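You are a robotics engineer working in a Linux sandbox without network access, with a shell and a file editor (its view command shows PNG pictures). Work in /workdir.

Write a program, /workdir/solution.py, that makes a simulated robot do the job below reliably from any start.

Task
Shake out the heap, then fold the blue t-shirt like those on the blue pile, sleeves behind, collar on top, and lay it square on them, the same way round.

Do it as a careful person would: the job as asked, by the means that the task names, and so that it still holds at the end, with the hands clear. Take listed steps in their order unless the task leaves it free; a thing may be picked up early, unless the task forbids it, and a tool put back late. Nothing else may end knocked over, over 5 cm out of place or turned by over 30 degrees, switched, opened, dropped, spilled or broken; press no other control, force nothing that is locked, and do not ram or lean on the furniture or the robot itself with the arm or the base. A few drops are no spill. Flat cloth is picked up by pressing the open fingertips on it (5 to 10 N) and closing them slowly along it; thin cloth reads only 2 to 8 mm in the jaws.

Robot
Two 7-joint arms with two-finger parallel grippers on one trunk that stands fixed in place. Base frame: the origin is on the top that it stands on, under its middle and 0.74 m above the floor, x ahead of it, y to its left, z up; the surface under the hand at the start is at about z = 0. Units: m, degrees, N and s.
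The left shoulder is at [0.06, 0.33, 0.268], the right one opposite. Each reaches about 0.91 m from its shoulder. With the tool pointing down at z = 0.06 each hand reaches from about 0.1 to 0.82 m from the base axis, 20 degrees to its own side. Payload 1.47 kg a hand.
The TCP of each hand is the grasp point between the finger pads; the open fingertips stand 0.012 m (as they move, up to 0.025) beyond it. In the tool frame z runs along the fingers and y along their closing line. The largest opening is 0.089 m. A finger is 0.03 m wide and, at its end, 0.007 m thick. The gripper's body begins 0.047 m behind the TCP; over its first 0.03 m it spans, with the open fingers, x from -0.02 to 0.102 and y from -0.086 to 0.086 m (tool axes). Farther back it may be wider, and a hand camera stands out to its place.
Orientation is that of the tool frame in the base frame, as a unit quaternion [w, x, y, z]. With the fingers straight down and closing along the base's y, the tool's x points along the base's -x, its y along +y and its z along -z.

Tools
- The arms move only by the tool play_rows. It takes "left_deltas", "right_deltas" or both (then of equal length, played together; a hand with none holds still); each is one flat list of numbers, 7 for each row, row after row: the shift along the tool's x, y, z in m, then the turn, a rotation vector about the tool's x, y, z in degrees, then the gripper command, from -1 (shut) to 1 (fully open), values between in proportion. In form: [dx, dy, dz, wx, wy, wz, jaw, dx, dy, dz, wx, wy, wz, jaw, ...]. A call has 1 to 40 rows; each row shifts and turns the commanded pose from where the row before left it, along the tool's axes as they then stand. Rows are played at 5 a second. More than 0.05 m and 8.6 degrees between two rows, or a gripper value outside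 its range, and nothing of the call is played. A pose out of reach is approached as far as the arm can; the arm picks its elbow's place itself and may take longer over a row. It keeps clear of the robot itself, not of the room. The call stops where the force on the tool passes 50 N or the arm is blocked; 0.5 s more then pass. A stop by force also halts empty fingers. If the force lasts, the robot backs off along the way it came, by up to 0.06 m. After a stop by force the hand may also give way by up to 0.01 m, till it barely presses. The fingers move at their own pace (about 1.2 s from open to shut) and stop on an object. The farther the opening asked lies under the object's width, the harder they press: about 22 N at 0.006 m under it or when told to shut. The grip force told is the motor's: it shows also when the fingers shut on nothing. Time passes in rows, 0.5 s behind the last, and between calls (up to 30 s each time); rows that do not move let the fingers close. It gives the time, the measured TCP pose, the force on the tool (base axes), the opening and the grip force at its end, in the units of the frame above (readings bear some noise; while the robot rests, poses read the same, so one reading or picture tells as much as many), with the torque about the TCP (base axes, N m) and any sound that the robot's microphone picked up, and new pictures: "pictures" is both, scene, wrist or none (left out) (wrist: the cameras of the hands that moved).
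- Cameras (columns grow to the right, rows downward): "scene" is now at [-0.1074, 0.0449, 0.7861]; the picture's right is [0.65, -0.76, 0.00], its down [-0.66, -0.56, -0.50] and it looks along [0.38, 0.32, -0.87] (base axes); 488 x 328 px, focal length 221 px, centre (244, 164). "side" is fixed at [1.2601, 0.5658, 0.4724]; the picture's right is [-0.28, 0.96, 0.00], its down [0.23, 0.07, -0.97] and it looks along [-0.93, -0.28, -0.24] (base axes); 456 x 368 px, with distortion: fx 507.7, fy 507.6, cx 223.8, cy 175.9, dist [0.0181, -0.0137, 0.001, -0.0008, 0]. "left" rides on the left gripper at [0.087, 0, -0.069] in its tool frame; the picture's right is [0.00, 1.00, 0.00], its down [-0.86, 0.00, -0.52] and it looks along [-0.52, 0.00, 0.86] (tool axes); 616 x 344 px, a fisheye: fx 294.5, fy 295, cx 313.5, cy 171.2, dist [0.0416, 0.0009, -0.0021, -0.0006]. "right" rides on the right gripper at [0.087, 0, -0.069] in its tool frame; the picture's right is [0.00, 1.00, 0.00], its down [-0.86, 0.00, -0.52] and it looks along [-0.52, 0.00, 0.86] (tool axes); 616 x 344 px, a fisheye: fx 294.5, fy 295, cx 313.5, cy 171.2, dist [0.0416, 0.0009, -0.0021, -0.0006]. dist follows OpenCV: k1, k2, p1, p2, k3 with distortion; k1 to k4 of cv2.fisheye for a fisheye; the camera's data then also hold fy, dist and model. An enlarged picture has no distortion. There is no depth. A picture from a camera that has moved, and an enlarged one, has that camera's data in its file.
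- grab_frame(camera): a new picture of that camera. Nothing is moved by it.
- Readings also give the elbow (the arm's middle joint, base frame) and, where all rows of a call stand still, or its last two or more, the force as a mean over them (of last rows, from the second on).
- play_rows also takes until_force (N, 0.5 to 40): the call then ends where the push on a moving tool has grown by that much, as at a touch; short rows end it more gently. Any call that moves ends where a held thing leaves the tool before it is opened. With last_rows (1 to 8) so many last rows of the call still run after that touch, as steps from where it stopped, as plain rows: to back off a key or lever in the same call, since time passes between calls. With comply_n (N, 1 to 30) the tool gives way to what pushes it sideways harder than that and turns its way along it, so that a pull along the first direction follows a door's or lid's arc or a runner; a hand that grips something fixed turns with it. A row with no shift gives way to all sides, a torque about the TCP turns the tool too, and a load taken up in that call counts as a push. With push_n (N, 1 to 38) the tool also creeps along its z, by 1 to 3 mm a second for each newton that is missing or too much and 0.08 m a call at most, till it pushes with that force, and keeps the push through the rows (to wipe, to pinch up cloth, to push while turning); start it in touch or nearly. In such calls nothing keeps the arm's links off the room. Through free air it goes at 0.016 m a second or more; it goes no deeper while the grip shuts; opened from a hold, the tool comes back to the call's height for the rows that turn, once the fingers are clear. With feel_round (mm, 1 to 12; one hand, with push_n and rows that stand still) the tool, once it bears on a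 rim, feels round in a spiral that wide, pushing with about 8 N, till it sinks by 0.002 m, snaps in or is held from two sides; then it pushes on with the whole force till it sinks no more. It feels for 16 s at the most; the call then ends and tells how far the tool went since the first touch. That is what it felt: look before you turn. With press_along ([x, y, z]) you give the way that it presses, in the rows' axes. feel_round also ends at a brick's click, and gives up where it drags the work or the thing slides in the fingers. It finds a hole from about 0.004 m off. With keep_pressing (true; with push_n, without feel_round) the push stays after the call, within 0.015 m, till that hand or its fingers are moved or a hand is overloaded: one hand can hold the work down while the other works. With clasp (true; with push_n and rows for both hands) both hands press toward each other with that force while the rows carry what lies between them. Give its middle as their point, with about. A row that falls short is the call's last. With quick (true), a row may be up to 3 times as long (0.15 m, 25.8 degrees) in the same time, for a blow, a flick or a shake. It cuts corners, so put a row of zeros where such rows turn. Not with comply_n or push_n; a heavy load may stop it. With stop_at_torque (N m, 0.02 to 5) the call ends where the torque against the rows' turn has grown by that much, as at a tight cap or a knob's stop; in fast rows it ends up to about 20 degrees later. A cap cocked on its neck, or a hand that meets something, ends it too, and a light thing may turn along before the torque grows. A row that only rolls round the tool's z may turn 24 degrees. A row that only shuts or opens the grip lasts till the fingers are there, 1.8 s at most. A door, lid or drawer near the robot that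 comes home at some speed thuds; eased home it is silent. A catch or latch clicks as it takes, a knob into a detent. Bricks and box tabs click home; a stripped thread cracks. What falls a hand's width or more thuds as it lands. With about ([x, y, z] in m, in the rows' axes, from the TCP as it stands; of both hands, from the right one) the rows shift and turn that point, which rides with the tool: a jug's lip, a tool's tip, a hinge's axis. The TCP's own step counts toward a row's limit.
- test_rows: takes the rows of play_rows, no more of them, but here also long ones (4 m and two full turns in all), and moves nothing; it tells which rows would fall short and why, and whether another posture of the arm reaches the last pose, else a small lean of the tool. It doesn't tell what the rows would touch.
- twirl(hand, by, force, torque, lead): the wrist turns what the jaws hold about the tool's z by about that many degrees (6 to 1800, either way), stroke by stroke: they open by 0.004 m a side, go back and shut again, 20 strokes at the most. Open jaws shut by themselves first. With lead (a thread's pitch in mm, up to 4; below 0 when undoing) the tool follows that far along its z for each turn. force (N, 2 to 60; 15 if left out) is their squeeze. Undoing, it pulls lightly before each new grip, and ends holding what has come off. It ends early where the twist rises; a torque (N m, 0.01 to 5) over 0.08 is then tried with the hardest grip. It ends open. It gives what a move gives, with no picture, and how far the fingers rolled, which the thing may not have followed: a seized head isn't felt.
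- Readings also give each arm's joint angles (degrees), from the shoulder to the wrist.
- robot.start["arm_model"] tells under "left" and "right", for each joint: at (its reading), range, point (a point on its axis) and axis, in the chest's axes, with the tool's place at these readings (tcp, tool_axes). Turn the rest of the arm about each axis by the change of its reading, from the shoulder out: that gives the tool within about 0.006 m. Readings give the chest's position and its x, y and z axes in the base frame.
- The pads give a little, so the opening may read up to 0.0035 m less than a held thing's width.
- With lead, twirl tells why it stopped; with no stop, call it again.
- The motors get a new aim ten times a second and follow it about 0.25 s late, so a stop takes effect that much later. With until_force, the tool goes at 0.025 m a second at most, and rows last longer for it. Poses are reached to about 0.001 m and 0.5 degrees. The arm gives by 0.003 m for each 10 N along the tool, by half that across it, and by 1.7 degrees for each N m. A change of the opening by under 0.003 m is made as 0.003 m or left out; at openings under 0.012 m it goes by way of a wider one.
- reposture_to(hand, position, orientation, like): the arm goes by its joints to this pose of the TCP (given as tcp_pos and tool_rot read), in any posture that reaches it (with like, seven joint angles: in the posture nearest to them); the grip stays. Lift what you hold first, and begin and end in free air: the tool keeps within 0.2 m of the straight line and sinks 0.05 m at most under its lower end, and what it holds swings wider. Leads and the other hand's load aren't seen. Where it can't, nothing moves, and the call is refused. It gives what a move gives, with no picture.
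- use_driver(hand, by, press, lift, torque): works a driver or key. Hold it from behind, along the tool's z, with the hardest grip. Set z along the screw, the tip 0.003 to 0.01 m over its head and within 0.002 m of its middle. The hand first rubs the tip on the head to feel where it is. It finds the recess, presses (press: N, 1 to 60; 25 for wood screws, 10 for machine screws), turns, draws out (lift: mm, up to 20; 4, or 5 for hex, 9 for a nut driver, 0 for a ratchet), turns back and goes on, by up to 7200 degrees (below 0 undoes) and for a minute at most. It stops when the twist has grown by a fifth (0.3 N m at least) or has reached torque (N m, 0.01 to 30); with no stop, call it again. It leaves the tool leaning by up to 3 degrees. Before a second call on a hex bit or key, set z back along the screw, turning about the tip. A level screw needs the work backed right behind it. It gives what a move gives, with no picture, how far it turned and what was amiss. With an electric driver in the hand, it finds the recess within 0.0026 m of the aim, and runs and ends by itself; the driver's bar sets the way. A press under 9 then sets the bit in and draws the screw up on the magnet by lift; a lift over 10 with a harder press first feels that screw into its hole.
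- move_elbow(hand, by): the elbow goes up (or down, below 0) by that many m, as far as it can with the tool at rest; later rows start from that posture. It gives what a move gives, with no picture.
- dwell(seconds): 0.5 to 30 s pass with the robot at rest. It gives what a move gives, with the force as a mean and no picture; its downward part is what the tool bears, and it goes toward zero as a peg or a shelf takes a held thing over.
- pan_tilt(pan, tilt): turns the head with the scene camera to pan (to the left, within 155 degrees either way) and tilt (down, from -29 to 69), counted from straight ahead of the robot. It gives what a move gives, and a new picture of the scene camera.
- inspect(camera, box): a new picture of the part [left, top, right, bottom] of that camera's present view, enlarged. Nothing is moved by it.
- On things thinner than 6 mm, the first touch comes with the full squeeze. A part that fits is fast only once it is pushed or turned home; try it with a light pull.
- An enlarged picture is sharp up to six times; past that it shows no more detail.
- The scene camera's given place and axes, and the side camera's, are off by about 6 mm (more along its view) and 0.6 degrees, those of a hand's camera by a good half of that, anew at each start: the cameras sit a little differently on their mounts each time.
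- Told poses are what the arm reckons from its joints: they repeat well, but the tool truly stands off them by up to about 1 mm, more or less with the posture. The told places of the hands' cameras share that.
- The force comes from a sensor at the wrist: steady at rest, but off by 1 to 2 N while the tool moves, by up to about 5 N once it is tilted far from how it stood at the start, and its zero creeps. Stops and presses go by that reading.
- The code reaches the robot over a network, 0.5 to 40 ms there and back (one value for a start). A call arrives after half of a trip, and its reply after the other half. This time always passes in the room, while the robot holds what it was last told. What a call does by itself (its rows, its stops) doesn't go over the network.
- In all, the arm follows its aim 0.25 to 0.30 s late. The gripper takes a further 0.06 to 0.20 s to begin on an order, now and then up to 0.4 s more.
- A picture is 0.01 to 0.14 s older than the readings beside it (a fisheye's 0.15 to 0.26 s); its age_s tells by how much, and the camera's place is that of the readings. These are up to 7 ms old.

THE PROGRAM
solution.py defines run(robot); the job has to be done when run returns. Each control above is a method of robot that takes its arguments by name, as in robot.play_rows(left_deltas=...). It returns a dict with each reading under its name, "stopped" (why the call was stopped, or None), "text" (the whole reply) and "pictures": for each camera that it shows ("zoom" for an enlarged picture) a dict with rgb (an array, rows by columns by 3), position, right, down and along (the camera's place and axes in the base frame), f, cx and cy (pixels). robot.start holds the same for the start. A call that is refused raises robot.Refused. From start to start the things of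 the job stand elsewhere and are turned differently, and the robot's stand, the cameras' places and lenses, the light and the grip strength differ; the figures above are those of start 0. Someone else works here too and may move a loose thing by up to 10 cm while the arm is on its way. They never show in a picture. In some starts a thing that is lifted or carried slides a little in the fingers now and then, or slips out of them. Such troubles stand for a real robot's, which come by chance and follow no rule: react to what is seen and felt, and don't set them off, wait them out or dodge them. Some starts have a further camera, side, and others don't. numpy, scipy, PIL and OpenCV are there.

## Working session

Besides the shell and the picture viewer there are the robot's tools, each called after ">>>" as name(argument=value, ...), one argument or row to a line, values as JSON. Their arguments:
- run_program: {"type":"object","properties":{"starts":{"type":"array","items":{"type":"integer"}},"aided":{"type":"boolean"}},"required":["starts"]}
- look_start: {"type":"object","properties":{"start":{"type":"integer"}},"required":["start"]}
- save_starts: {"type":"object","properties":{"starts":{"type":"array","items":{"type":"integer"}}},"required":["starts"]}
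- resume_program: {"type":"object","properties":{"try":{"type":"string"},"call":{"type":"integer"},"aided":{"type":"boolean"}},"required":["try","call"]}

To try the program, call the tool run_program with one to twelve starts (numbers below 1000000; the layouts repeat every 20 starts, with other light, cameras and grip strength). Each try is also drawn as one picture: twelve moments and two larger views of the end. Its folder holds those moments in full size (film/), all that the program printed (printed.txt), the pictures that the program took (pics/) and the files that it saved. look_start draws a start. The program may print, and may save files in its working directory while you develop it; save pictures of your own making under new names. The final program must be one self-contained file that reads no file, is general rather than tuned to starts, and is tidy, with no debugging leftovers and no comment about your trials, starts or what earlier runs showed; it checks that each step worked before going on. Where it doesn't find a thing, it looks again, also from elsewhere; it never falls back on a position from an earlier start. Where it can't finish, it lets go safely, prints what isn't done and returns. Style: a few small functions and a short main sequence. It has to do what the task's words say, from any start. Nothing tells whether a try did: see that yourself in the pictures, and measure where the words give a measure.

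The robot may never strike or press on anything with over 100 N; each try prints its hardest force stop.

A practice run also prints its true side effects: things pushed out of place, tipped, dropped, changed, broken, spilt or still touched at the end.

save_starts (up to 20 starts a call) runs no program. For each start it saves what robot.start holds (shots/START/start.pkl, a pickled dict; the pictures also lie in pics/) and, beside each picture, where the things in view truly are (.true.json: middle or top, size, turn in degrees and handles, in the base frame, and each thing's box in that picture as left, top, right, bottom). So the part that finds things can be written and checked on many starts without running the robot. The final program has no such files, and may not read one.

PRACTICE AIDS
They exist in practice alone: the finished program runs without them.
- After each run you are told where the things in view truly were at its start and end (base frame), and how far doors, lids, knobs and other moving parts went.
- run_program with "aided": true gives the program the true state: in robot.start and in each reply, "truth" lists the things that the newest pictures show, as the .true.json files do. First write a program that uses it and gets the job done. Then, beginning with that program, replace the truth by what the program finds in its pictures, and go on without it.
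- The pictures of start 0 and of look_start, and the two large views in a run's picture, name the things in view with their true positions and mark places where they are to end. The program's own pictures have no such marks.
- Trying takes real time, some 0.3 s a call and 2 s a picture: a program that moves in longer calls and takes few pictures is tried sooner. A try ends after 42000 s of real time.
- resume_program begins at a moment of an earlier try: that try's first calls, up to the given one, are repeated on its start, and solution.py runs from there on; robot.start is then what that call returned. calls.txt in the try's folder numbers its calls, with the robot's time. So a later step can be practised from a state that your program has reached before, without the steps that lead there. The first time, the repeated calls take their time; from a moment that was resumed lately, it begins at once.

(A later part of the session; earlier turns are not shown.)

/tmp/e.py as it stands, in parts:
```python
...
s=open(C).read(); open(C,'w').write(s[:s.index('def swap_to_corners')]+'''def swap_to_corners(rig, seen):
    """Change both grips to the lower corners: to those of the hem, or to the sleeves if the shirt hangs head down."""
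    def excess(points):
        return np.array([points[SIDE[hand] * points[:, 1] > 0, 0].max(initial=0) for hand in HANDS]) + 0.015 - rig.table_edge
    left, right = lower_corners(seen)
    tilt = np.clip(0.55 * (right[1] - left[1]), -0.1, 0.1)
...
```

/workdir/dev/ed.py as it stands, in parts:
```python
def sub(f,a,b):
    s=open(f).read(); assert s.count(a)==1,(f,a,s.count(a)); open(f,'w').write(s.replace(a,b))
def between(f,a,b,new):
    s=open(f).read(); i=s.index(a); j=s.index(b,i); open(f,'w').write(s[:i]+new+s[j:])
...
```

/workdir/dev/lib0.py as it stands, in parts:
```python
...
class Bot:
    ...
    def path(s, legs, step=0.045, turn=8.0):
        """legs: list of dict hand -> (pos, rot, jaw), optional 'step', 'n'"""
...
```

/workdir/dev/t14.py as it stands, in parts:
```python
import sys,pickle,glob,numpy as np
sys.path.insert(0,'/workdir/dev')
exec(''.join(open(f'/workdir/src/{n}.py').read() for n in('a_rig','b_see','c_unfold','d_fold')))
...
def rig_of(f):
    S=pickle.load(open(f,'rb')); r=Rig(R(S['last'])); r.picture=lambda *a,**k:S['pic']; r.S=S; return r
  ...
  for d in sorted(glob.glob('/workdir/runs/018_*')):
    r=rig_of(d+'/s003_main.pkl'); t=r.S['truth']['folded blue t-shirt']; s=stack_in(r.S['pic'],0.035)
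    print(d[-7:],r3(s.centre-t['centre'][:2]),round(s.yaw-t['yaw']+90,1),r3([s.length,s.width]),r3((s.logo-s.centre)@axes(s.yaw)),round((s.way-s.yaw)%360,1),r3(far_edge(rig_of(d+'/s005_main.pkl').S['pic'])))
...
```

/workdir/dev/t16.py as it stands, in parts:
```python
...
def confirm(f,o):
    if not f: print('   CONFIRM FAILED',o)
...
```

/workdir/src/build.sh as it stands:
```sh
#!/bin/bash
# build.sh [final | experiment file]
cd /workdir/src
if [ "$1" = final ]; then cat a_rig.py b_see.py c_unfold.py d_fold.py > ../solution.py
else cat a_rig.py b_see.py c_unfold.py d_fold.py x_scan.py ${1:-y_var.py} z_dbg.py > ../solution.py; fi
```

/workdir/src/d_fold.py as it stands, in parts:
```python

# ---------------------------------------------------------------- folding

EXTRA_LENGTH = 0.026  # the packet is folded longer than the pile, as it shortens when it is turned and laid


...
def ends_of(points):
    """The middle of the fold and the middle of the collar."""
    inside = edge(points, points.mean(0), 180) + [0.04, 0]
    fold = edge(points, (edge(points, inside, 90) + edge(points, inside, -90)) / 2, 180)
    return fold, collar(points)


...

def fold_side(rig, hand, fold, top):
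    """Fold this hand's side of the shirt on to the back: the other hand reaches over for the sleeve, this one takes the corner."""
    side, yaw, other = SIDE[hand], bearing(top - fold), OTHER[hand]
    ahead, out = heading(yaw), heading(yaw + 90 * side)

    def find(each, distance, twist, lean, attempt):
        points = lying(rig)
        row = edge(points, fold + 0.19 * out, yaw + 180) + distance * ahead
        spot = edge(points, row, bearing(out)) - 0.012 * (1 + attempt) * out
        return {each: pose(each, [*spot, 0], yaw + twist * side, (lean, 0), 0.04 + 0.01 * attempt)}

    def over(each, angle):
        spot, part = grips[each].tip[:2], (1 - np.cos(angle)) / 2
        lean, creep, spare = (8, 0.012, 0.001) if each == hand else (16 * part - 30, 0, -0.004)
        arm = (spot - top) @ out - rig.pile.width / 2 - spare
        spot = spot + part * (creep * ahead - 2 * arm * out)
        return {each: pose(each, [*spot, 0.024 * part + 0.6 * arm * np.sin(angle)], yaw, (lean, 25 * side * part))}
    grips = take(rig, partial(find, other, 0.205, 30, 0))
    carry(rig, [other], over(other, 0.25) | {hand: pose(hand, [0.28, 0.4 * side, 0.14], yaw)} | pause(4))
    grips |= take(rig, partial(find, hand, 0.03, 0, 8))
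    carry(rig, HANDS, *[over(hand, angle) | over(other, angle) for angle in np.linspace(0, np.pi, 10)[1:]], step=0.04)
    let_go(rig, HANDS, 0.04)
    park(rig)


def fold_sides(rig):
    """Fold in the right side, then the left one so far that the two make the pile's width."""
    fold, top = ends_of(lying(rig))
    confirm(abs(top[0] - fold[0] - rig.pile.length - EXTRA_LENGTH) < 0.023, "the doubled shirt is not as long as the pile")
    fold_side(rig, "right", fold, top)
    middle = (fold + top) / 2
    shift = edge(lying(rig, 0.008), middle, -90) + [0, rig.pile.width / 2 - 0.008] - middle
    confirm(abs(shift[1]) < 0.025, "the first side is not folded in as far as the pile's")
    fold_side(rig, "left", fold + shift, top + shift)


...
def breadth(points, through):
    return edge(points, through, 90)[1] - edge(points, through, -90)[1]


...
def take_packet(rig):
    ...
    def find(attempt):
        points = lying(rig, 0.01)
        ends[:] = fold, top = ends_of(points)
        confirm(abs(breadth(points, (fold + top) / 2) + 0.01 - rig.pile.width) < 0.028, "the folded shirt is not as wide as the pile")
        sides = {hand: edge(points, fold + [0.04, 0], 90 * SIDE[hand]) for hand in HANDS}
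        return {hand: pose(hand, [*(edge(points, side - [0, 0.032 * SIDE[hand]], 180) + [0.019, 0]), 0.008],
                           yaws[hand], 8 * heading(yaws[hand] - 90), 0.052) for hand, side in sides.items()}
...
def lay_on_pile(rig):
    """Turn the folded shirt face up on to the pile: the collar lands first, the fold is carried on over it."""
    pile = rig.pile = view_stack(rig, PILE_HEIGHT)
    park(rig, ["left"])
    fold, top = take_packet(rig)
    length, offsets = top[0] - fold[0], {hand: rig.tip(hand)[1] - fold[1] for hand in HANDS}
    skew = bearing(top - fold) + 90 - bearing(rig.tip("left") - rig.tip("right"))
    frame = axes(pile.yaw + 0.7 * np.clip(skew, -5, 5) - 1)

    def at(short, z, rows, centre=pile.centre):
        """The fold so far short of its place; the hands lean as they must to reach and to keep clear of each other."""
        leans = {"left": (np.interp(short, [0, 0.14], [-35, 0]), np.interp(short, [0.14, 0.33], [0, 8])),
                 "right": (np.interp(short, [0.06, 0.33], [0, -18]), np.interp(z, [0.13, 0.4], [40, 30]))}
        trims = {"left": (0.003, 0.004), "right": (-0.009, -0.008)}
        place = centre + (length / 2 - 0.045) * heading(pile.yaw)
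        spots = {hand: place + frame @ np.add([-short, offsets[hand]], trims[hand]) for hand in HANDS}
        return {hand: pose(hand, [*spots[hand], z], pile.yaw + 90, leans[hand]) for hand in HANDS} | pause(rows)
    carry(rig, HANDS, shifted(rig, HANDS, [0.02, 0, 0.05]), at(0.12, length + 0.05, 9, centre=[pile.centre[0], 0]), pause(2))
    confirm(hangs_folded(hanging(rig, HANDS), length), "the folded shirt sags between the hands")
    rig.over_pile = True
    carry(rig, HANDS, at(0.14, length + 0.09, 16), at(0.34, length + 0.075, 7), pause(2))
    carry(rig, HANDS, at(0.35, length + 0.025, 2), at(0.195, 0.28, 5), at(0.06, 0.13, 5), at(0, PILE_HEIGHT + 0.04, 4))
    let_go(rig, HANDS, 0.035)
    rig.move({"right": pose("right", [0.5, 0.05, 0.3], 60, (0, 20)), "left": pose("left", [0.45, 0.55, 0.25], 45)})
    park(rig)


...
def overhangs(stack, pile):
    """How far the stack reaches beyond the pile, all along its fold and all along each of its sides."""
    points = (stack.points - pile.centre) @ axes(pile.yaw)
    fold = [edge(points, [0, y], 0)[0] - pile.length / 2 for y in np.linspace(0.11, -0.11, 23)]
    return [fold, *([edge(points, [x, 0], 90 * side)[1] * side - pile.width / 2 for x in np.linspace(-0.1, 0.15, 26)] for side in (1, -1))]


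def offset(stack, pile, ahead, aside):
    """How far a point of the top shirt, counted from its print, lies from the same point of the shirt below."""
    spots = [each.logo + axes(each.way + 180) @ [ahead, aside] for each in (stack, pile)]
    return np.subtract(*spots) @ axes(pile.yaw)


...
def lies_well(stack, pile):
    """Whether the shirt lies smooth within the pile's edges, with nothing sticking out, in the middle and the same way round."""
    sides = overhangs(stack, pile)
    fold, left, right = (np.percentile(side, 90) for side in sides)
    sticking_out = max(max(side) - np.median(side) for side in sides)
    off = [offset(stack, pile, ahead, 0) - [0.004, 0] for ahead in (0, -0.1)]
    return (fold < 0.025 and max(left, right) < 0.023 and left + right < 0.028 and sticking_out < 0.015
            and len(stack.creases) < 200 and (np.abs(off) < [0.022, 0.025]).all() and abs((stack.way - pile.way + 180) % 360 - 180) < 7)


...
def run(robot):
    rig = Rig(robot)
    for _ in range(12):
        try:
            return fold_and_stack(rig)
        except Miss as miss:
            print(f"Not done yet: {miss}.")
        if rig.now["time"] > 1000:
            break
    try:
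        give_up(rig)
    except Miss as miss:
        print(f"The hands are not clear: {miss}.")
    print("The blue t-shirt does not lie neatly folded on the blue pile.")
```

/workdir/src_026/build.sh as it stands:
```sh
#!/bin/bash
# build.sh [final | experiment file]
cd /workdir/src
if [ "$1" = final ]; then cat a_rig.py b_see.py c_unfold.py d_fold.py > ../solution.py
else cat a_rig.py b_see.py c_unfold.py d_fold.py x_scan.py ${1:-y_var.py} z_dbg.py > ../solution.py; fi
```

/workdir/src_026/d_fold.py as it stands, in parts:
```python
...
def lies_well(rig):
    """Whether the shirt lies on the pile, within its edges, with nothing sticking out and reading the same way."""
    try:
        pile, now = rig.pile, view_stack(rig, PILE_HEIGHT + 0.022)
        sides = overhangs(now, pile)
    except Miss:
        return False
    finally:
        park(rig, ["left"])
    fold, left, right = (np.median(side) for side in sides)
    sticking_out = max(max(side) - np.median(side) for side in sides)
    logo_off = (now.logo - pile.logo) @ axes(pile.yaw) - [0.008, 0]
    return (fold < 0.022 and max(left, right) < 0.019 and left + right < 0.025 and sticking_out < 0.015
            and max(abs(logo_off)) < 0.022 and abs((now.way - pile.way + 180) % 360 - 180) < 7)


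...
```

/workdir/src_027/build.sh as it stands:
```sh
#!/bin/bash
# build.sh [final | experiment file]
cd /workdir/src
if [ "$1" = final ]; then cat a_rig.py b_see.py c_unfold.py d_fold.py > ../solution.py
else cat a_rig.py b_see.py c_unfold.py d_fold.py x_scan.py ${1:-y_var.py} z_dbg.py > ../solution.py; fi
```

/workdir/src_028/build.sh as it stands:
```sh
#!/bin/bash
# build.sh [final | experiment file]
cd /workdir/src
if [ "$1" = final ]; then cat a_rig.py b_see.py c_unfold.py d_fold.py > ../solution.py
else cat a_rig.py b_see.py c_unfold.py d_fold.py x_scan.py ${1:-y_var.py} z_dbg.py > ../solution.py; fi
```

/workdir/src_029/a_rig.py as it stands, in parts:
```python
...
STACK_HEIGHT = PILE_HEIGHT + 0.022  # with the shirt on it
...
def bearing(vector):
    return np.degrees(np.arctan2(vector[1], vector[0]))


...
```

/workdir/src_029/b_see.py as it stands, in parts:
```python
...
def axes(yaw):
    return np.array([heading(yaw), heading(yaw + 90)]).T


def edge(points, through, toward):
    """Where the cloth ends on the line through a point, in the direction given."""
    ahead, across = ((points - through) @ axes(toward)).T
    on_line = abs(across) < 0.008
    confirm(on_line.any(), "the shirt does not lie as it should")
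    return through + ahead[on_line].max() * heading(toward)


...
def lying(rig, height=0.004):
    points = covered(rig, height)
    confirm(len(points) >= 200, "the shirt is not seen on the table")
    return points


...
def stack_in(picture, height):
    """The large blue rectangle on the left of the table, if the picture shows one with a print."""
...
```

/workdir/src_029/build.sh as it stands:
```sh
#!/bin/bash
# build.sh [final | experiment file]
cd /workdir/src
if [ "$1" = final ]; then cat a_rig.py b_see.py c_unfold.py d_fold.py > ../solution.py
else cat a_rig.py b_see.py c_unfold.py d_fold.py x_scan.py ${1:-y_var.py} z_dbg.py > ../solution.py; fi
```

```bash
cd /workdir; cat > dev/t46.py <<'E'
"""width profiles: packet on the table, and the result"""
import sys,glob; sys.path.insert(0,'/workdir/dev')
from t14 import *
R=[]
for r in sys.argv[1:]:
    fs=sorted(glob.glob(r+'/s*.pkl')); A=[f for f in fs if 'lay_on' in f]
    if not A or 'view_stack' not in fs[-1] or '403' in r: continue
    i=fs.index(A[-1]); vs=[f for f in fs[:i] if 'view_stack' in f]
    pile=stack_in(rig_of(vs[-1]).S['pic'],0.035); now=stack_in(rig_of(fs[-1]).S['pic'],0.048)
    rig=rig_of(fs[i-1]); rig.pile=pile; P=lying(rig,0.01); fold,top=ends_of(P); Q=(P-fold)@axes(bearing(top-fold))
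    w=[breadth(Q,np.array([x,0])) for x in(0.04,0.12,0.2,0.28)]; hw=[edge(Q,np.array([0.28,0]),a)[1] for a in(90,-90)]
    N=(now.points-pile.centre)@axes(pile.yaw); v=[breadth(N,np.array([0.178-x,0])) for x in(0.04,0.12,0.2,0.28)]
    T=rig_of(fs[-1]).S['truth']; s,p=T['blue t-shirt'],T['folded blue t-shirt']; loc=lambda q:(np.array(q[:2])-p['centre'][:2])@axes(p['yaw']-90)
    C=np.array(sorted([loc(q).tolist() for q in s['corners']])); n2=stack_in(rig_of(fs[-1]).S['pic'],STACK_HEIGHT); o=[np.percentile(x,90) for x in overhangs(n2,pile)[1:]]
    row=[*w,*hw,*v,np.ptp(N[:,1]),np.ptp(C[2:,1]),np.ptp(C[:2,1]),*o]; R.append(row)
    print(r[5:].replace('_start','/').ljust(8),('%4.0f'*4+' |%4.0f%5.0f | pile'+'%4.0f'*4+' all%4.0f | true%4.0f%4.0f | over%4.0f%4.0f')%tuple(1000*np.array(row)))
R=np.array(R); print((1000*R.mean(0)).round(),'\n',(1000*R.std(0)).round()); print(np.corrcoef(R.T)[10,:4].round(2),np.polyfit(R[:,2:4].mean(1),R[:,10],1))
E
python dev/t46.py runs/02[5-9]_*; grep -n "spare =" src_02[3-9]/d_fold.py
```

```text
025/208   266 279 286 273 | 139 -134 | pile 286 310 316 308 all 322 | true 259 250 | over  27   8
025/212   263 273 269 265 | 140 -125 | pile 278 286 291 288 all 295 | true 261 293 | over  14   1
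025/213   259 285 293 313 | 160 -153 | pile 273 289 297 298 all 308 | true 259 266 | over   7  17
025/214   263 282 277 275 | 139 -136 | pile 287 292 288 292 all 302 | true 251 217 | over   1  11
025/215   262 281 286 290 | 154 -136 | pile 282 302 310 306 all 314 | true 258 283 | over   5  19
025/218   283 293 290 281 | 136 -145 | pile 300 314 320 310 all 323 | true 291 276 | over  12  21
026/203   256 274 287 303 | 174 -130 | pile 285 302 323 318 all 331 | true 262 309 | over  26  16
026/205   261 269 264 256 | 131 -125 | pile 280 284 286 284 all 288 | true 259 268 | over  -2   4
026/210   249 267 269 275 | 170 -105 | pile 264 288 302 301 all 305 | true 240 275 | over  -2  21
026/211   269 278 280 278 | 139 -139 | pile 285 302 299 297 all 308 | true 259 294 | over   3  17
026/216   265 279 287 285 | 139 -145 | pile 289 301 309 308 all 310 | true 263 274 | over   5  11
026/219   256 259 257 253 | 130 -123 | pile 272 283 290 283 all 292 | true 244 267 | over   0   3
027/300   254 259 263 261 | 131 -130 | pile 276 292 296 294 all 302 | true 251 269 | over   3  12
027/302   260 265 259 265 | 145 -119 | pile 278 280 292 292 all 297 | true 263 280 | over   7   3
027/307   261 265 268 265 | 147 -119 | pile 276 290 304 310 all 311 | true 255 288 | over   1  22
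027/308   254 258 252 244 | 115 -129 | pile 270 272 276 270 all 279 | true 245 262 | over  -1  -5
027/313   264 263 259 249 | 131 -118 | pile 296 300 304 307 all 312 | true 260 267 | over  16  -1
028/401   258 263 259 251 | 141 -110 | pile 277 284 293 304 all 304 | true 244 218 | over  17  -2
028/406   271 271 262 258 | 157 -102 | pile 286 298 304 304 all 305 | true 269 293 | over   8  10
028/409   250 268 266 266 | 127 -139 | pile 274 288 302 287 all 308 | true 249 190 | over  13   4
028/411   256 256 246 246 | 132 -114 | pile 272 281 291 291 all 294 | true 258 277 | over  11  -1
028/419   246 259 259 253 | 127 -126 | pile 265 282 299 301 all 307 | true 231 288 | over   4  18
029/420   246 259 261 258 | 124 -134 | pile 260 280 288 290 all 295 | true 239 272 | over  -2  13
029/422   268 273 273 275 | 133 -142 | pile 284 290 308 314 all 318 | true 268 268 | over  -1  31
029/425   238 250 246 242 | 103 -139 | pile 262 272 280 284 all 286 | true 240 268 | over  -4   1
029/427   273 273 269 259 | 149 -110 | pile 288 296 306 304 all 311 | true 271 276 | over  13  10
029/433   265 267 261 249 | 139 -110 | pile 281 295 295 295 all 297 | true 273 269 | over  -0  10
029/436   242 258 258 250 | 113 -137 | pile 263 279 293 294 all 294 | true 241 263 | over   2   4
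[ 259.  269.  268.  266.  138. -128.  278.  291.  299.  298.  304.  256.
  269.    7.   10.] 
 [10. 10. 13. 17. 16. 13. 10. 10. 11. 11. 12. 13. 24.  8.  9.]
[0.5  0.65 0.75 0.67] [0.56720106 0.15285848]
src_027/d_fold.py:59:        lean, creep, spare = (8, 0.012, 0.001) if each == hand else (16 * part - 30, 0, -0.004)
src_028/d_fold.py:59:        lean, creep, spare = (8, 0.012, 0.001) if each == hand else (16 * part - 30, 0, -0.004)
src_029/d_fold.py:59:        lean, creep, spare = (8, 0.012, 0.001) if each == hand else (16 * part - 30, 0, -0.004)
```

```bash
cd /workdir; cat > dev/t47.py <<'E'
"""where the creases land, against the true neck"""
import sys,glob,re; sys.path.insert(0,'/workdir/dev')
from t14 import *
R=[]
for r in sys.argv[1:]:
    fs=sorted(glob.glob(r+'/s*.pkl')); A=[f for f in fs if 'lay_on' in f]
    if not A or 'view_stack' not in fs[-1] or r[-3:] in('403','401','406'): continue
    i=fs.index(A[-1]); vs=[f for f in fs[:i] if 'view_stack' in f]; F=[f for f in fs if 'fold_sides' in f][-2:]
    pile=stack_in(rig_of(vs[-1]).S['pic'],0.035); now=stack_in(rig_of(fs[-1]).S['pic'],0.057)
    def L(f,h): g=rig_of(f); g.pile=pile; return lying(g,h),np.array(g.S['truth']['blue t-shirt']['neck'][:2])
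    (P0,n0),(P1,n1),(P2,n2)=L(F[0],0.004),L(F[1],0.008),L(fs[i-1],0.01); fold,top=ends_of(P0); m=(fold+top)/2
    e=lambda P,a:edge(P,m,a)[1]-m[1]
    o=[np.percentile(x,50) for x in overhangs(now,pile)[1:]]
    row=[top[1]-n0[1],n1[1]-n0[1],n2[1]-n0[1],e(P1,-90),e(P2,-90),e(P2,90),-(e(P2,90)+e(P2,-90))/2,offset(now,pile,0,0)[1]-(o[0]-o[1])/2]; R.append(row)
    print(r[5:].replace('_start','/').ljust(8),'top err%4.0f neck moved%4.0f%4.0f | right%5.0f then%5.0f left%5.0f | axis off%4.0f logo off%4.0f'%tuple(1000*np.array(row)))
R=np.array(R); print((1000*R.mean(0)).round(),'\n',(1000*R.std(0)).round()); print(np.corrcoef(R.T)[-1].round(2))
E
python dev/t47.py runs/02[6-9]_*
```

```text
026/203  top err   1 neck moved  23  17 | right -263 then -109 left  175 | axis off -33 logo off   1Traceback (most recent call last):
  File "/workdir/dev/t47.py", line 11, in <module>
    (P0,n0),(P1,n1),(P2,n2)=L(F[0],0.004),L(F[1],0.008),L(fs[i-1],0.01); fold,top=ends_of(P0); m=(fold+top)/2
                                            ~^^^
IndexError: list index out of range
```

```bash
cd /workdir; python dev/t47.py runs/02[7-9]_*
```

```text
027/300  top err   2 neck moved  -6   0 | right -134 then -132 left  132 | axis off  -0 logo off  11
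027/302  top err  -1 neck moved -18  -6 | right -126 then -118 left  142 | axis off -12 logo off -12
027/307  top err   1 neck moved -15 -10 | right -127 then -121 left  145 | axis off -12 logo off -10
027/308  top err   3 neck moved  -6   7 | right -142 then -132 left  122 | axis off   5 logo off   5
027/313  top err  -2 neck moved -13   0 | right -134 then -124 left  136 | axis off  -6 logo off   7
028/409  top err   1 neck moved  -6  -2 | right -147 then -143 left  125 | axis off   9 logo off  19
028/411  top err  -0 neck moved -13  -4 | right -128 then -118 left  132 | axis off  -7 logo off   4
028/419  top err  -2 neck moved  -3   2 | right -136 then -130 left  130 | axis off   0 logo off   9
029/420  top err  -2 neck moved  -3   4 | right -138 then -130 left  134 | axis off  -2 logo off  17
029/422  top err  -1 neck moved  -3  -1 | right -137 then -137 left  135 | axis off   1 logo off  11
029/425  top err   1 neck moved  -5  12 | right -138 then -126 left  122 | axis off   2 logo off  18
029/427  top err   3 neck moved -14 -10 | right -129 then -123 left  145 | axis off -11 logo off  -5
029/433  top err   1 neck moved -23 -15 | right -127 then -121 left  141 | axis off -10 logo off -10
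029/436  top err   2 neck moved  -9  -1 | right -151 then -143 left  115 | axis off  14 logo off  21
[   1.  -10.   -2. -135. -128.  133.   -2.    6.] 
 [ 2.  6.  7.  7.  8.  9.  8. 11.]
[-0.11  0.81  0.73 -0.85 -0.78 -0.8   0.86  1.  ]
```

```bash
cd /workdir; cat > /tmp/e4.py <<'E'
import sys; sys.path.insert(0,'/workdir/dev')
from ed import *
between(D,"def fold_side(rig, hand, fold, top):","    side, yaw, other",'''def fold_side(rig, hand, fold, top, crease):
    """Fold this hand's side on to the back, so far from the middle; the other hand takes the sleeve, this one the corner."""
''')
sub(D,"(16 * part - 30, 0, -0.004)","(16 * part - 30, 0, -0.009)")
sub(D,"@ out - rig.pile.width / 2 - spare","@ out - crease - spare")
between(D,'    fold_side(rig, "right", fold, top)',"\n\n\n# ------",'''    middle, half = (fold + top) / 2, rig.pile.width / 2
    fold_side(rig, "right", fold, top, half - 0.005)
    excess = middle[1] - edge(lying(rig, 0.008), middle, -90)[1] - (half - 0.014)
    confirm(abs(excess) < 0.025, "the first side is not folded in as far as the pile's")
    fold_side(rig, "left", fold, top, half + 0.003 - excess / 2)''')
sub(D,"+ 0.01 - rig.pile.width) < 0.028","+ 0.025 - rig.pile.width) < 0.028")
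sub(D,"left + right < 0.028","left + right < 0.025")
E
python /tmp/e4.py; bash src/build.sh; SP=0.68 TOP=42/s011 python dev/t16.py "[0.36,0.52,2]" 2>&1 | grep -vE "^(wants|GRIPS|swap|spread|trail|ends|dangle|take_any|far_edge|get_ready|breadth|firm|take_p|hangs|PILE|lies|TOP|wall|ABORT)" | cut -c1-200
```

```text
['lay_on_pile'] call 90 t=179.0 rows 25 {'gap': (0.028, 23)} {'left': [0.16, 0.63, 0.46], 'right': [0.15, 0.4, 0.46]}
['lay_on_pile'] call 91 t=182.7 rows 16 {'gap': (0.039, 0)} {'left': [0.51, 0.63, 0.1], 'right': [0.49, 0.4, 0.09]}
279.1 115
  reposture left 4.000
  reposture right 8.000
halve t=119.2 w=0.045000002,0.045000002 ->None depth=0.710 more=0.006 fold=[0.217,-0.001] span=0.411 yaw=0.000
fold_sides t=149.2 w=0.039999981999999996,0.039999981999999996 ->None fold=[0.236,-0.015] top=[0.601,-0.047] middle=[0.418,-0.031] half=0.140 excess=0.009
lay_on_pile t=187.9 w=0.0350000065,0.0350000065 ->None fold=[0.226,-0.012] top=[0.589,-0.047] skew=-2.187 frame=[[1.0,0.009],[-0.009,1.0]] length=0.363 offsets=(0.102,-0.102)
  slow stroke 212 rows 45.400
CHECK False
```

```bash
cd /workdir; grep -n "gap" dev/mock.py | head; cp solution.py /tmp/keep.py; (cd src_029; cat a_rig.py b_see.py c_unfold.py d_fold.py x_scan.py y_var.py z_dbg.py > ../solution.py); SP=0.68 TOP=42/s011 python dev/t16.py "[0.36,0.52,2]" 2>&1 | grep gap | cut -c1-200;  SP=0.68 TOP=42/s011 python dev/t16.py "[0.355,0.533,-1]" 2>&1 | grep gap | cut -c1-200; cp /tmp/keep.py solution.py
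```

```text
47:            if d<0.04: warn('gap',d,False)
['lay_on_pile'] call 90 t=178.4 rows 25 {'gap': (0.031, 24)} {'left': [0.17, 0.63, 0.46], 'right': [0.16, 0.4, 0.46]}
['lay_on_pile'] call 90 t=178.4 rows 25 {'gap': (0.029, 24)} {'left': [0.17, 0.65, 0.46], 'right': [0.15, 0.43, 0.45]}
['lay_on_pile'] call 91 t=182.1 rows 16 {'gap': (0.039, 0)} {'left': [0.51, 0.64, 0.1], 'right': [0.47, 0.4, 0.09]}
```

>>> run_program(
  starts=[441,443,444,448,450,455],
  aided=true,
)

```text
start 441: the program ran to its end; ended at 306 s after 135 calls; force stops 0; side effects: none; picture: runs/030_start441/film.png
truly, at the start (base frame, m): blue t-shirt middle [0.341, 0.198, 0.044], its own corners (two of the hem, then the upper outer ends) [[0.248, 0.19, 0.004], [0.352, 0.216, 0.002], [0.261, 0.073, 0.012], [0.273, 0.257, 0.001]], the middle of its top edge [0.451, 0.166, 0.005], 12% lying open; folded blue t-shirt middle [0.371, 0.526, 0.029], turned 97.0 degrees; folded blue t-shirt middle [0.366, 0.526, 0.009], turned 95.0 degrees
truly, at the end (base frame, m): blue t-shirt middle [0.401, 0.531, 0.051], its own corners (two of the hem, then the upper outer ends) [[0.266, 0.468, 0.041], [0.273, 0.578, 0.041], [0.365, 0.609, 0.045], [0.355, 0.486, 0.041]], the middle of its top edge [0.203, 0.499, 0.041], 29% lying open; green shorts middle [0.395, -0.564, 0.04], its own corners (two of the hem, then the upper outer ends) [[0.338, -0.381, 0.031], [0.323, -0.398, 0.042], [0.243, -0.512, 0.033], [0.243, -0.501, 0.043]], the middle of its top edge [0.235, -0.692, 0.049], 33% lying open; folded blue t-shirt middle [0.371, 0.526, 0.029], turned 97.0 degrees; folded green shorts middle [0.373, -0.549, 0.024], turned 91.0 degrees; folded blue t-shirt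 middle [0.366, 0.526, 0.009], turned 95.0 degrees; folded green shorts middle [0.391, -0.534, 0.008], turned 89.0 degrees

start 443: the program ran to its end; ended at 325 s after 147 calls; force stops 0; side effects: none; picture: runs/030_start443/film.png
truly, at the start (base frame, m): blue t-shirt middle [0.358, 0.152, 0.044], its own corners (two of the hem, then the upper outer ends) [[0.452, 0.16, 0.003], [0.348, 0.134, 0.002], [0.439, 0.278, 0.012], [0.427, 0.093, 0.001]], the middle of its top edge [0.249, 0.184, 0.005], 12% lying open; folded blue t-shirt middle [0.351, 0.543, 0.029], turned 92.0 degrees; folded blue t-shirt middle [0.345, 0.549, 0.009], turned 90.0 degrees
truly, at the end (base frame, m): blue t-shirt middle [0.372, 0.547, 0.049], its own corners (two of the hem, then the upper outer ends) [[0.259, 0.455, 0.051], [0.267, 0.661, 0.041], [0.317, 0.608, 0.04], [0.317, 0.528, 0.041]], the middle of its top edge [0.177, 0.524, 0.041], 31% lying open; green shorts middle [0.395, -0.564, 0.04], its own corners (two of the hem, then the upper outer ends) [[0.338, -0.381, 0.031], [0.323, -0.398, 0.042], [0.242, -0.512, 0.033], [0.243, -0.501, 0.043]], the middle of its top edge [0.234, -0.692, 0.049], 33% lying open; folded blue t-shirt middle [0.351, 0.543, 0.029], turned 92.0 degrees; folded green shorts middle [0.373, -0.549, 0.024], turned 91.0 degrees; folded blue t-shirt middle [0.345, 0.549, 0.009], turned 90.0 degrees; folded green shorts middle [0.391, -0.535, 0.008], turned 89.0 degrees

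start 444: the program ran to its end; ended at 388 s after 172 calls; force stops 0; side effects: none; picture: runs/030_start444/film.png
truly, at the start (base frame, m): blue t-shirt middle [0.358, 0.177, 0.054], its own corners (two of the hem, then the upper outer ends) [[0.44, 0.138, 0.002], [0.415, 0.156, 0.002], [0.446, 0.225, 0.026], [0.435, 0.218, 0.001]], the middle of its top edge [0.328, 0.187, 0.087], 10% lying open; folded blue t-shirt middle [0.36, 0.517, 0.029], turned 92.0 degrees; folded blue t-shirt middle [0.354, 0.523, 0.009], turned 90.0 degrees
truly, at the end (base frame, m): blue t-shirt middle [0.388, 0.52, 0.05], its own corners (two of the hem, then the upper outer ends) [[0.261, 0.446, 0.041], [0.261, 0.611, 0.054], [0.344, 0.565, 0.04], [0.335, 0.468, 0.04]], the middle of its top edge [0.19, 0.519, 0.041], 31% lying open; green shorts middle [0.395, -0.564, 0.04], its own corners (two of the hem, then the upper outer ends) [[0.338, -0.381, 0.031], [0.323, -0.398, 0.042], [0.243, -0.512, 0.033], [0.243, -0.501, 0.043]], the middle of its top edge [0.235, -0.692, 0.049], 33% lying open; folded blue t-shirt middle [0.36, 0.517, 0.029], turned 92.0 degrees; folded green shorts middle [0.373, -0.549, 0.024], turned 91.0 degrees; folded blue t-shirt middle [0.354, 0.523, 0.009], turned 90.0 degrees; folded green shorts middle [0.391, -0.534, 0.008], turned 89.0 degrees

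start 448: the program ran to its end; ended at 283 s after 131 calls; force stops 0; side effects: none; picture: runs/030_start448/film.png
truly, at the start (base frame, m): blue t-shirt middle [0.358, 0.177, 0.054], its own corners (two of the hem, then the upper outer ends) [[0.44, 0.138, 0.002], [0.415, 0.155, 0.002], [0.446, 0.225, 0.026], [0.435, 0.218, 0.001]], the middle of its top edge [0.328, 0.186, 0.087], 10% lying open; folded blue t-shirt middle [0.383, 0.527, 0.029], turned 91.0 degrees; folded blue t-shirt middle [0.376, 0.535, 0.009], turned 88.0 degrees
truly, at the end (base frame, m): blue t-shirt middle [0.416, 0.527, 0.051], its own corners (two of the hem, then the upper outer ends) [[0.297, 0.486, 0.041], [0.291, 0.604, 0.05], [0.399, 0.591, 0.042], [0.363, 0.417, 0.04]], the middle of its top edge [0.216, 0.52, 0.041], 29% lying open; folded blue t-shirt middle [0.383, 0.527, 0.029], turned 91.0 degrees; green shorts middle [0.395, -0.564, 0.04], its own corners (two of the hem, then the upper outer ends) [[0.338, -0.381, 0.031], [0.323, -0.398, 0.042], [0.242, -0.512, 0.033], [0.243, -0.501, 0.043]], the middle of its top edge [0.234, -0.692, 0.049], 33% lying open; folded green shorts middle [0.373, -0.549, 0.024], turned 91.0 degrees; folded blue t-shirt middle [0.376, 0.535, 0.009], turned 88.0 degrees; folded green shorts middle [0.391, -0.535, 0.008], turned 89.0 degrees
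Not done yet: an arm falls short of its way.

start 450: the program ran to its end; ended at 308 s after 140 calls; force stops 0; side effects: none; picture: runs/030_start450/film.png
truly, at the start (base frame, m): blue t-shirt middle [0.341, 0.198, 0.044], its own corners (two of the hem, then the upper outer ends) [[0.248, 0.19, 0.004], [0.352, 0.216, 0.002], [0.261, 0.073, 0.012], [0.273, 0.257, 0.001]], the middle of its top edge [0.451, 0.166, 0.005], 12% lying open; folded blue t-shirt middle [0.352, 0.53, 0.029], turned 92.0 degrees; folded blue t-shirt middle [0.346, 0.537, 0.009], turned 89.0 degrees
truly, at the end (base frame, m): blue t-shirt middle [0.384, 0.534, 0.051], its own corners (two of the hem, then the upper outer ends) [[0.26, 0.474, 0.041], [0.252, 0.586, 0.041], [0.343, 0.626, 0.04], [0.366, 0.444, 0.042]], the middle of its top edge [0.185, 0.527, 0.041], 30% lying open; green shorts middle [0.395, -0.564, 0.04], its own corners (two of the hem, then the upper outer ends) [[0.338, -0.381, 0.031], [0.323, -0.398, 0.042], [0.243, -0.512, 0.033], [0.243, -0.501, 0.043]], the middle of its top edge [0.235, -0.692, 0.049], 33% lying open; folded blue t-shirt middle [0.353, 0.53, 0.029], turned 92.0 degrees; folded green shorts middle [0.373, -0.549, 0.024], turned 91.0 degrees; folded blue t-shirt middle [0.346, 0.537, 0.009], turned 89.0 degrees; folded green shorts middle [0.391, -0.534, 0.008], turned 89.0 degrees

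start 455: the program ran to its end; ended at 305 s after 137 calls; force stops 0; side effects: none; picture: runs/030_start455/film.png
truly, at the start (base frame, m): blue t-shirt middle [0.358, 0.177, 0.054], its own corners (two of the hem, then the upper outer ends) [[0.44, 0.138, 0.002], [0.415, 0.155, 0.002], [0.446, 0.225, 0.026], [0.435, 0.218, 0.001]], the middle of its top edge [0.328, 0.186, 0.087], 10% lying open; folded blue t-shirt middle [0.385, 0.504, 0.029], turned 91.0 degrees; folded blue t-shirt middle [0.379, 0.512, 0.009], turned 88.0 degrees
truly, at the end (base frame, m): blue t-shirt middle [0.417, 0.497, 0.051], its own corners (two of the hem, then the upper outer ends) [[0.289, 0.468, 0.041], [0.367, 0.612, 0.041], [0.372, 0.582, 0.044], [0.341, 0.391, 0.04]], the middle of its top edge [0.214, 0.492, 0.041], 31% lying open; folded blue t-shirt middle [0.385, 0.504, 0.029], turned 91.0 degrees; green shorts middle [0.395, -0.564, 0.04], its own corners (two of the hem, then the upper outer ends) [[0.338, -0.381, 0.031], [0.323, -0.398, 0.042], [0.242, -0.512, 0.033], [0.243, -0.501, 0.043]], the middle of its top edge [0.234, -0.692, 0.049], 33% lying open; folded green shorts middle [0.373, -0.549, 0.024], turned 91.0 degrees; folded blue t-shirt middle [0.379, 0.512, 0.009], turned 88.0 degrees; folded green shorts middle [0.391, -0.535, 0.008], turned 89.0 degrees
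```

```bash
cd /workdir; cp -r src src_030; ls runs | tail -20; cat runs/030_start448/log.txt | tail -40; wc -l src/*.py
```

```text
027_start309
027_start313
028_start401
028_start403
028_start406
028_start409
028_start411
028_start419
029_start420
029_start422
029_start425
029_start427
029_start433
029_start436
030_start441
030_start443
030_start444
030_start448
030_start450
030_start455
pinch t=174.0 w=0.04,0.004 ->True
  snap 22 find t=176.3 neck [0.547, -0.032, 0.002] top 0.055
  force 0.006 6.300
  force 0.006 5.500
pinch t=180.6 w=0.0032,0.0036 ->True
  flipped carry left [-43, -19, 111, 144, 2, 49, 64]
  flipped let_go left [-43, -19, 111, 143, 2, 50, 64]
  reposture right 190.100
fold_sides t=190.1 w=0.0404,0.0396 ->None fold=[0.194,-0.013] top=[0.566,-0.019] middle=[0.38,-0.016] half=0.140 excess=-0.014
  snap 23 view_stack t=191.2 neck [0.546, -0.032, 0.002] top 0.056
  snap 24 find t=192.2 neck [0.546, -0.032, 0.002] top 0.056
ends_of t=192.2 w=0.0884,0.0396 ->([0.188,-0.003],[0.554,-0.029]) inside=[0.228,-0.004] fold=[0.188,-0.003]
breadth t=192.2 w=0.0884,0.0396 ->0.254 through=[0.371,-0.016]
  force 0.011 0.700 0.012 0.000
  force 0.009 8.200 0.008 8.600
  slow pinch 5 rows 3.100
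pinch t=198.8 w=0.0084,0.0088 ->True
GRIPS 0.0076 0.0084
firm_up t=200.2 w=0.0076,0.0084 ->None _=0
take_packet t=200.2 w=0.0076,0.0084 ->([0.188,-0.003],[0.554,-0.029]) ends=([0.188,-0.003],[0.554,-0.029]) yaws=(82,120)
GRIPS 0.0076 0.0084
  snap 25 lay_on_pile t=203.1 neck [0.387, -0.016, 0.078] top 0.448
hangs_folded t=203.1 w=0.0076,0.0084 ->True length=0.366 top=0.008 bottom=-0.332
GRIPS 0.0076 0.008
GRIPS 0.0076 0.008
lay_on_pile t=219.8 w=0.0344,0.0352 ->None fold=[0.188,-0.003] top=[0.554,-0.029] skew=-1.214 frame=[[1.0,0.021],[-0.021,1.0]] length=0.366 offsets=(0.097,-0.096)
  snap 26 view_stack t=221.4 neck [0.215, 0.519, 0.041] top 0.088
  snap 27 view_stack t=230.6 neck [0.215, 0.519, 0.041] top 0.088
wants_stroke t=230.6 w=0.0888,0.0352 ->False side=1 beyond=0.011
wants_stroke t=230.6 w=0.0888,0.0352 ->False side=-1 beyond=0.013
  slow stroke 216 rows 46.600
  snap 28 scan t=279.0 neck [0.216, 0.52, 0.041] top 0.075
  snap 29 scan t=280.3 neck [0.216, 0.52, 0.041] top 0.075
TOP , 'centre': [0.416, 0.527, 0.051], 'corners': [[0.243, 0.665, 0.044], [0.224, 0.423, 0.052], [0.579, 0.408, 0.051], [0.564, 0.665, 0.053]], 
  snap 30 view_stack t=281.5 neck [0.216, 0.52, 0.041] top 0.075
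lies_well t=282.6 w=0.0888,0.0352 ->True fold=0.014 left=-0.003 right=0.001 sticking_out=0.007 off=([-0.006,-0.008],[-0.006,-0.008])
CHECK True
lies_well t=282.6 w=0.0888,0.0352 ->None
ABORT _ 282.600
wall 2825.207
  270 src/a_rig.py
  218 src/b_see.py
  224 src/c_unfold.py
  247 src/d_fold.py
   13 src/e_end.py
   14 src/t_cal.py
    9 src/x_scan.py
   26 src/y_var.py
   56 src/z_dbg.py
 1077 total
```

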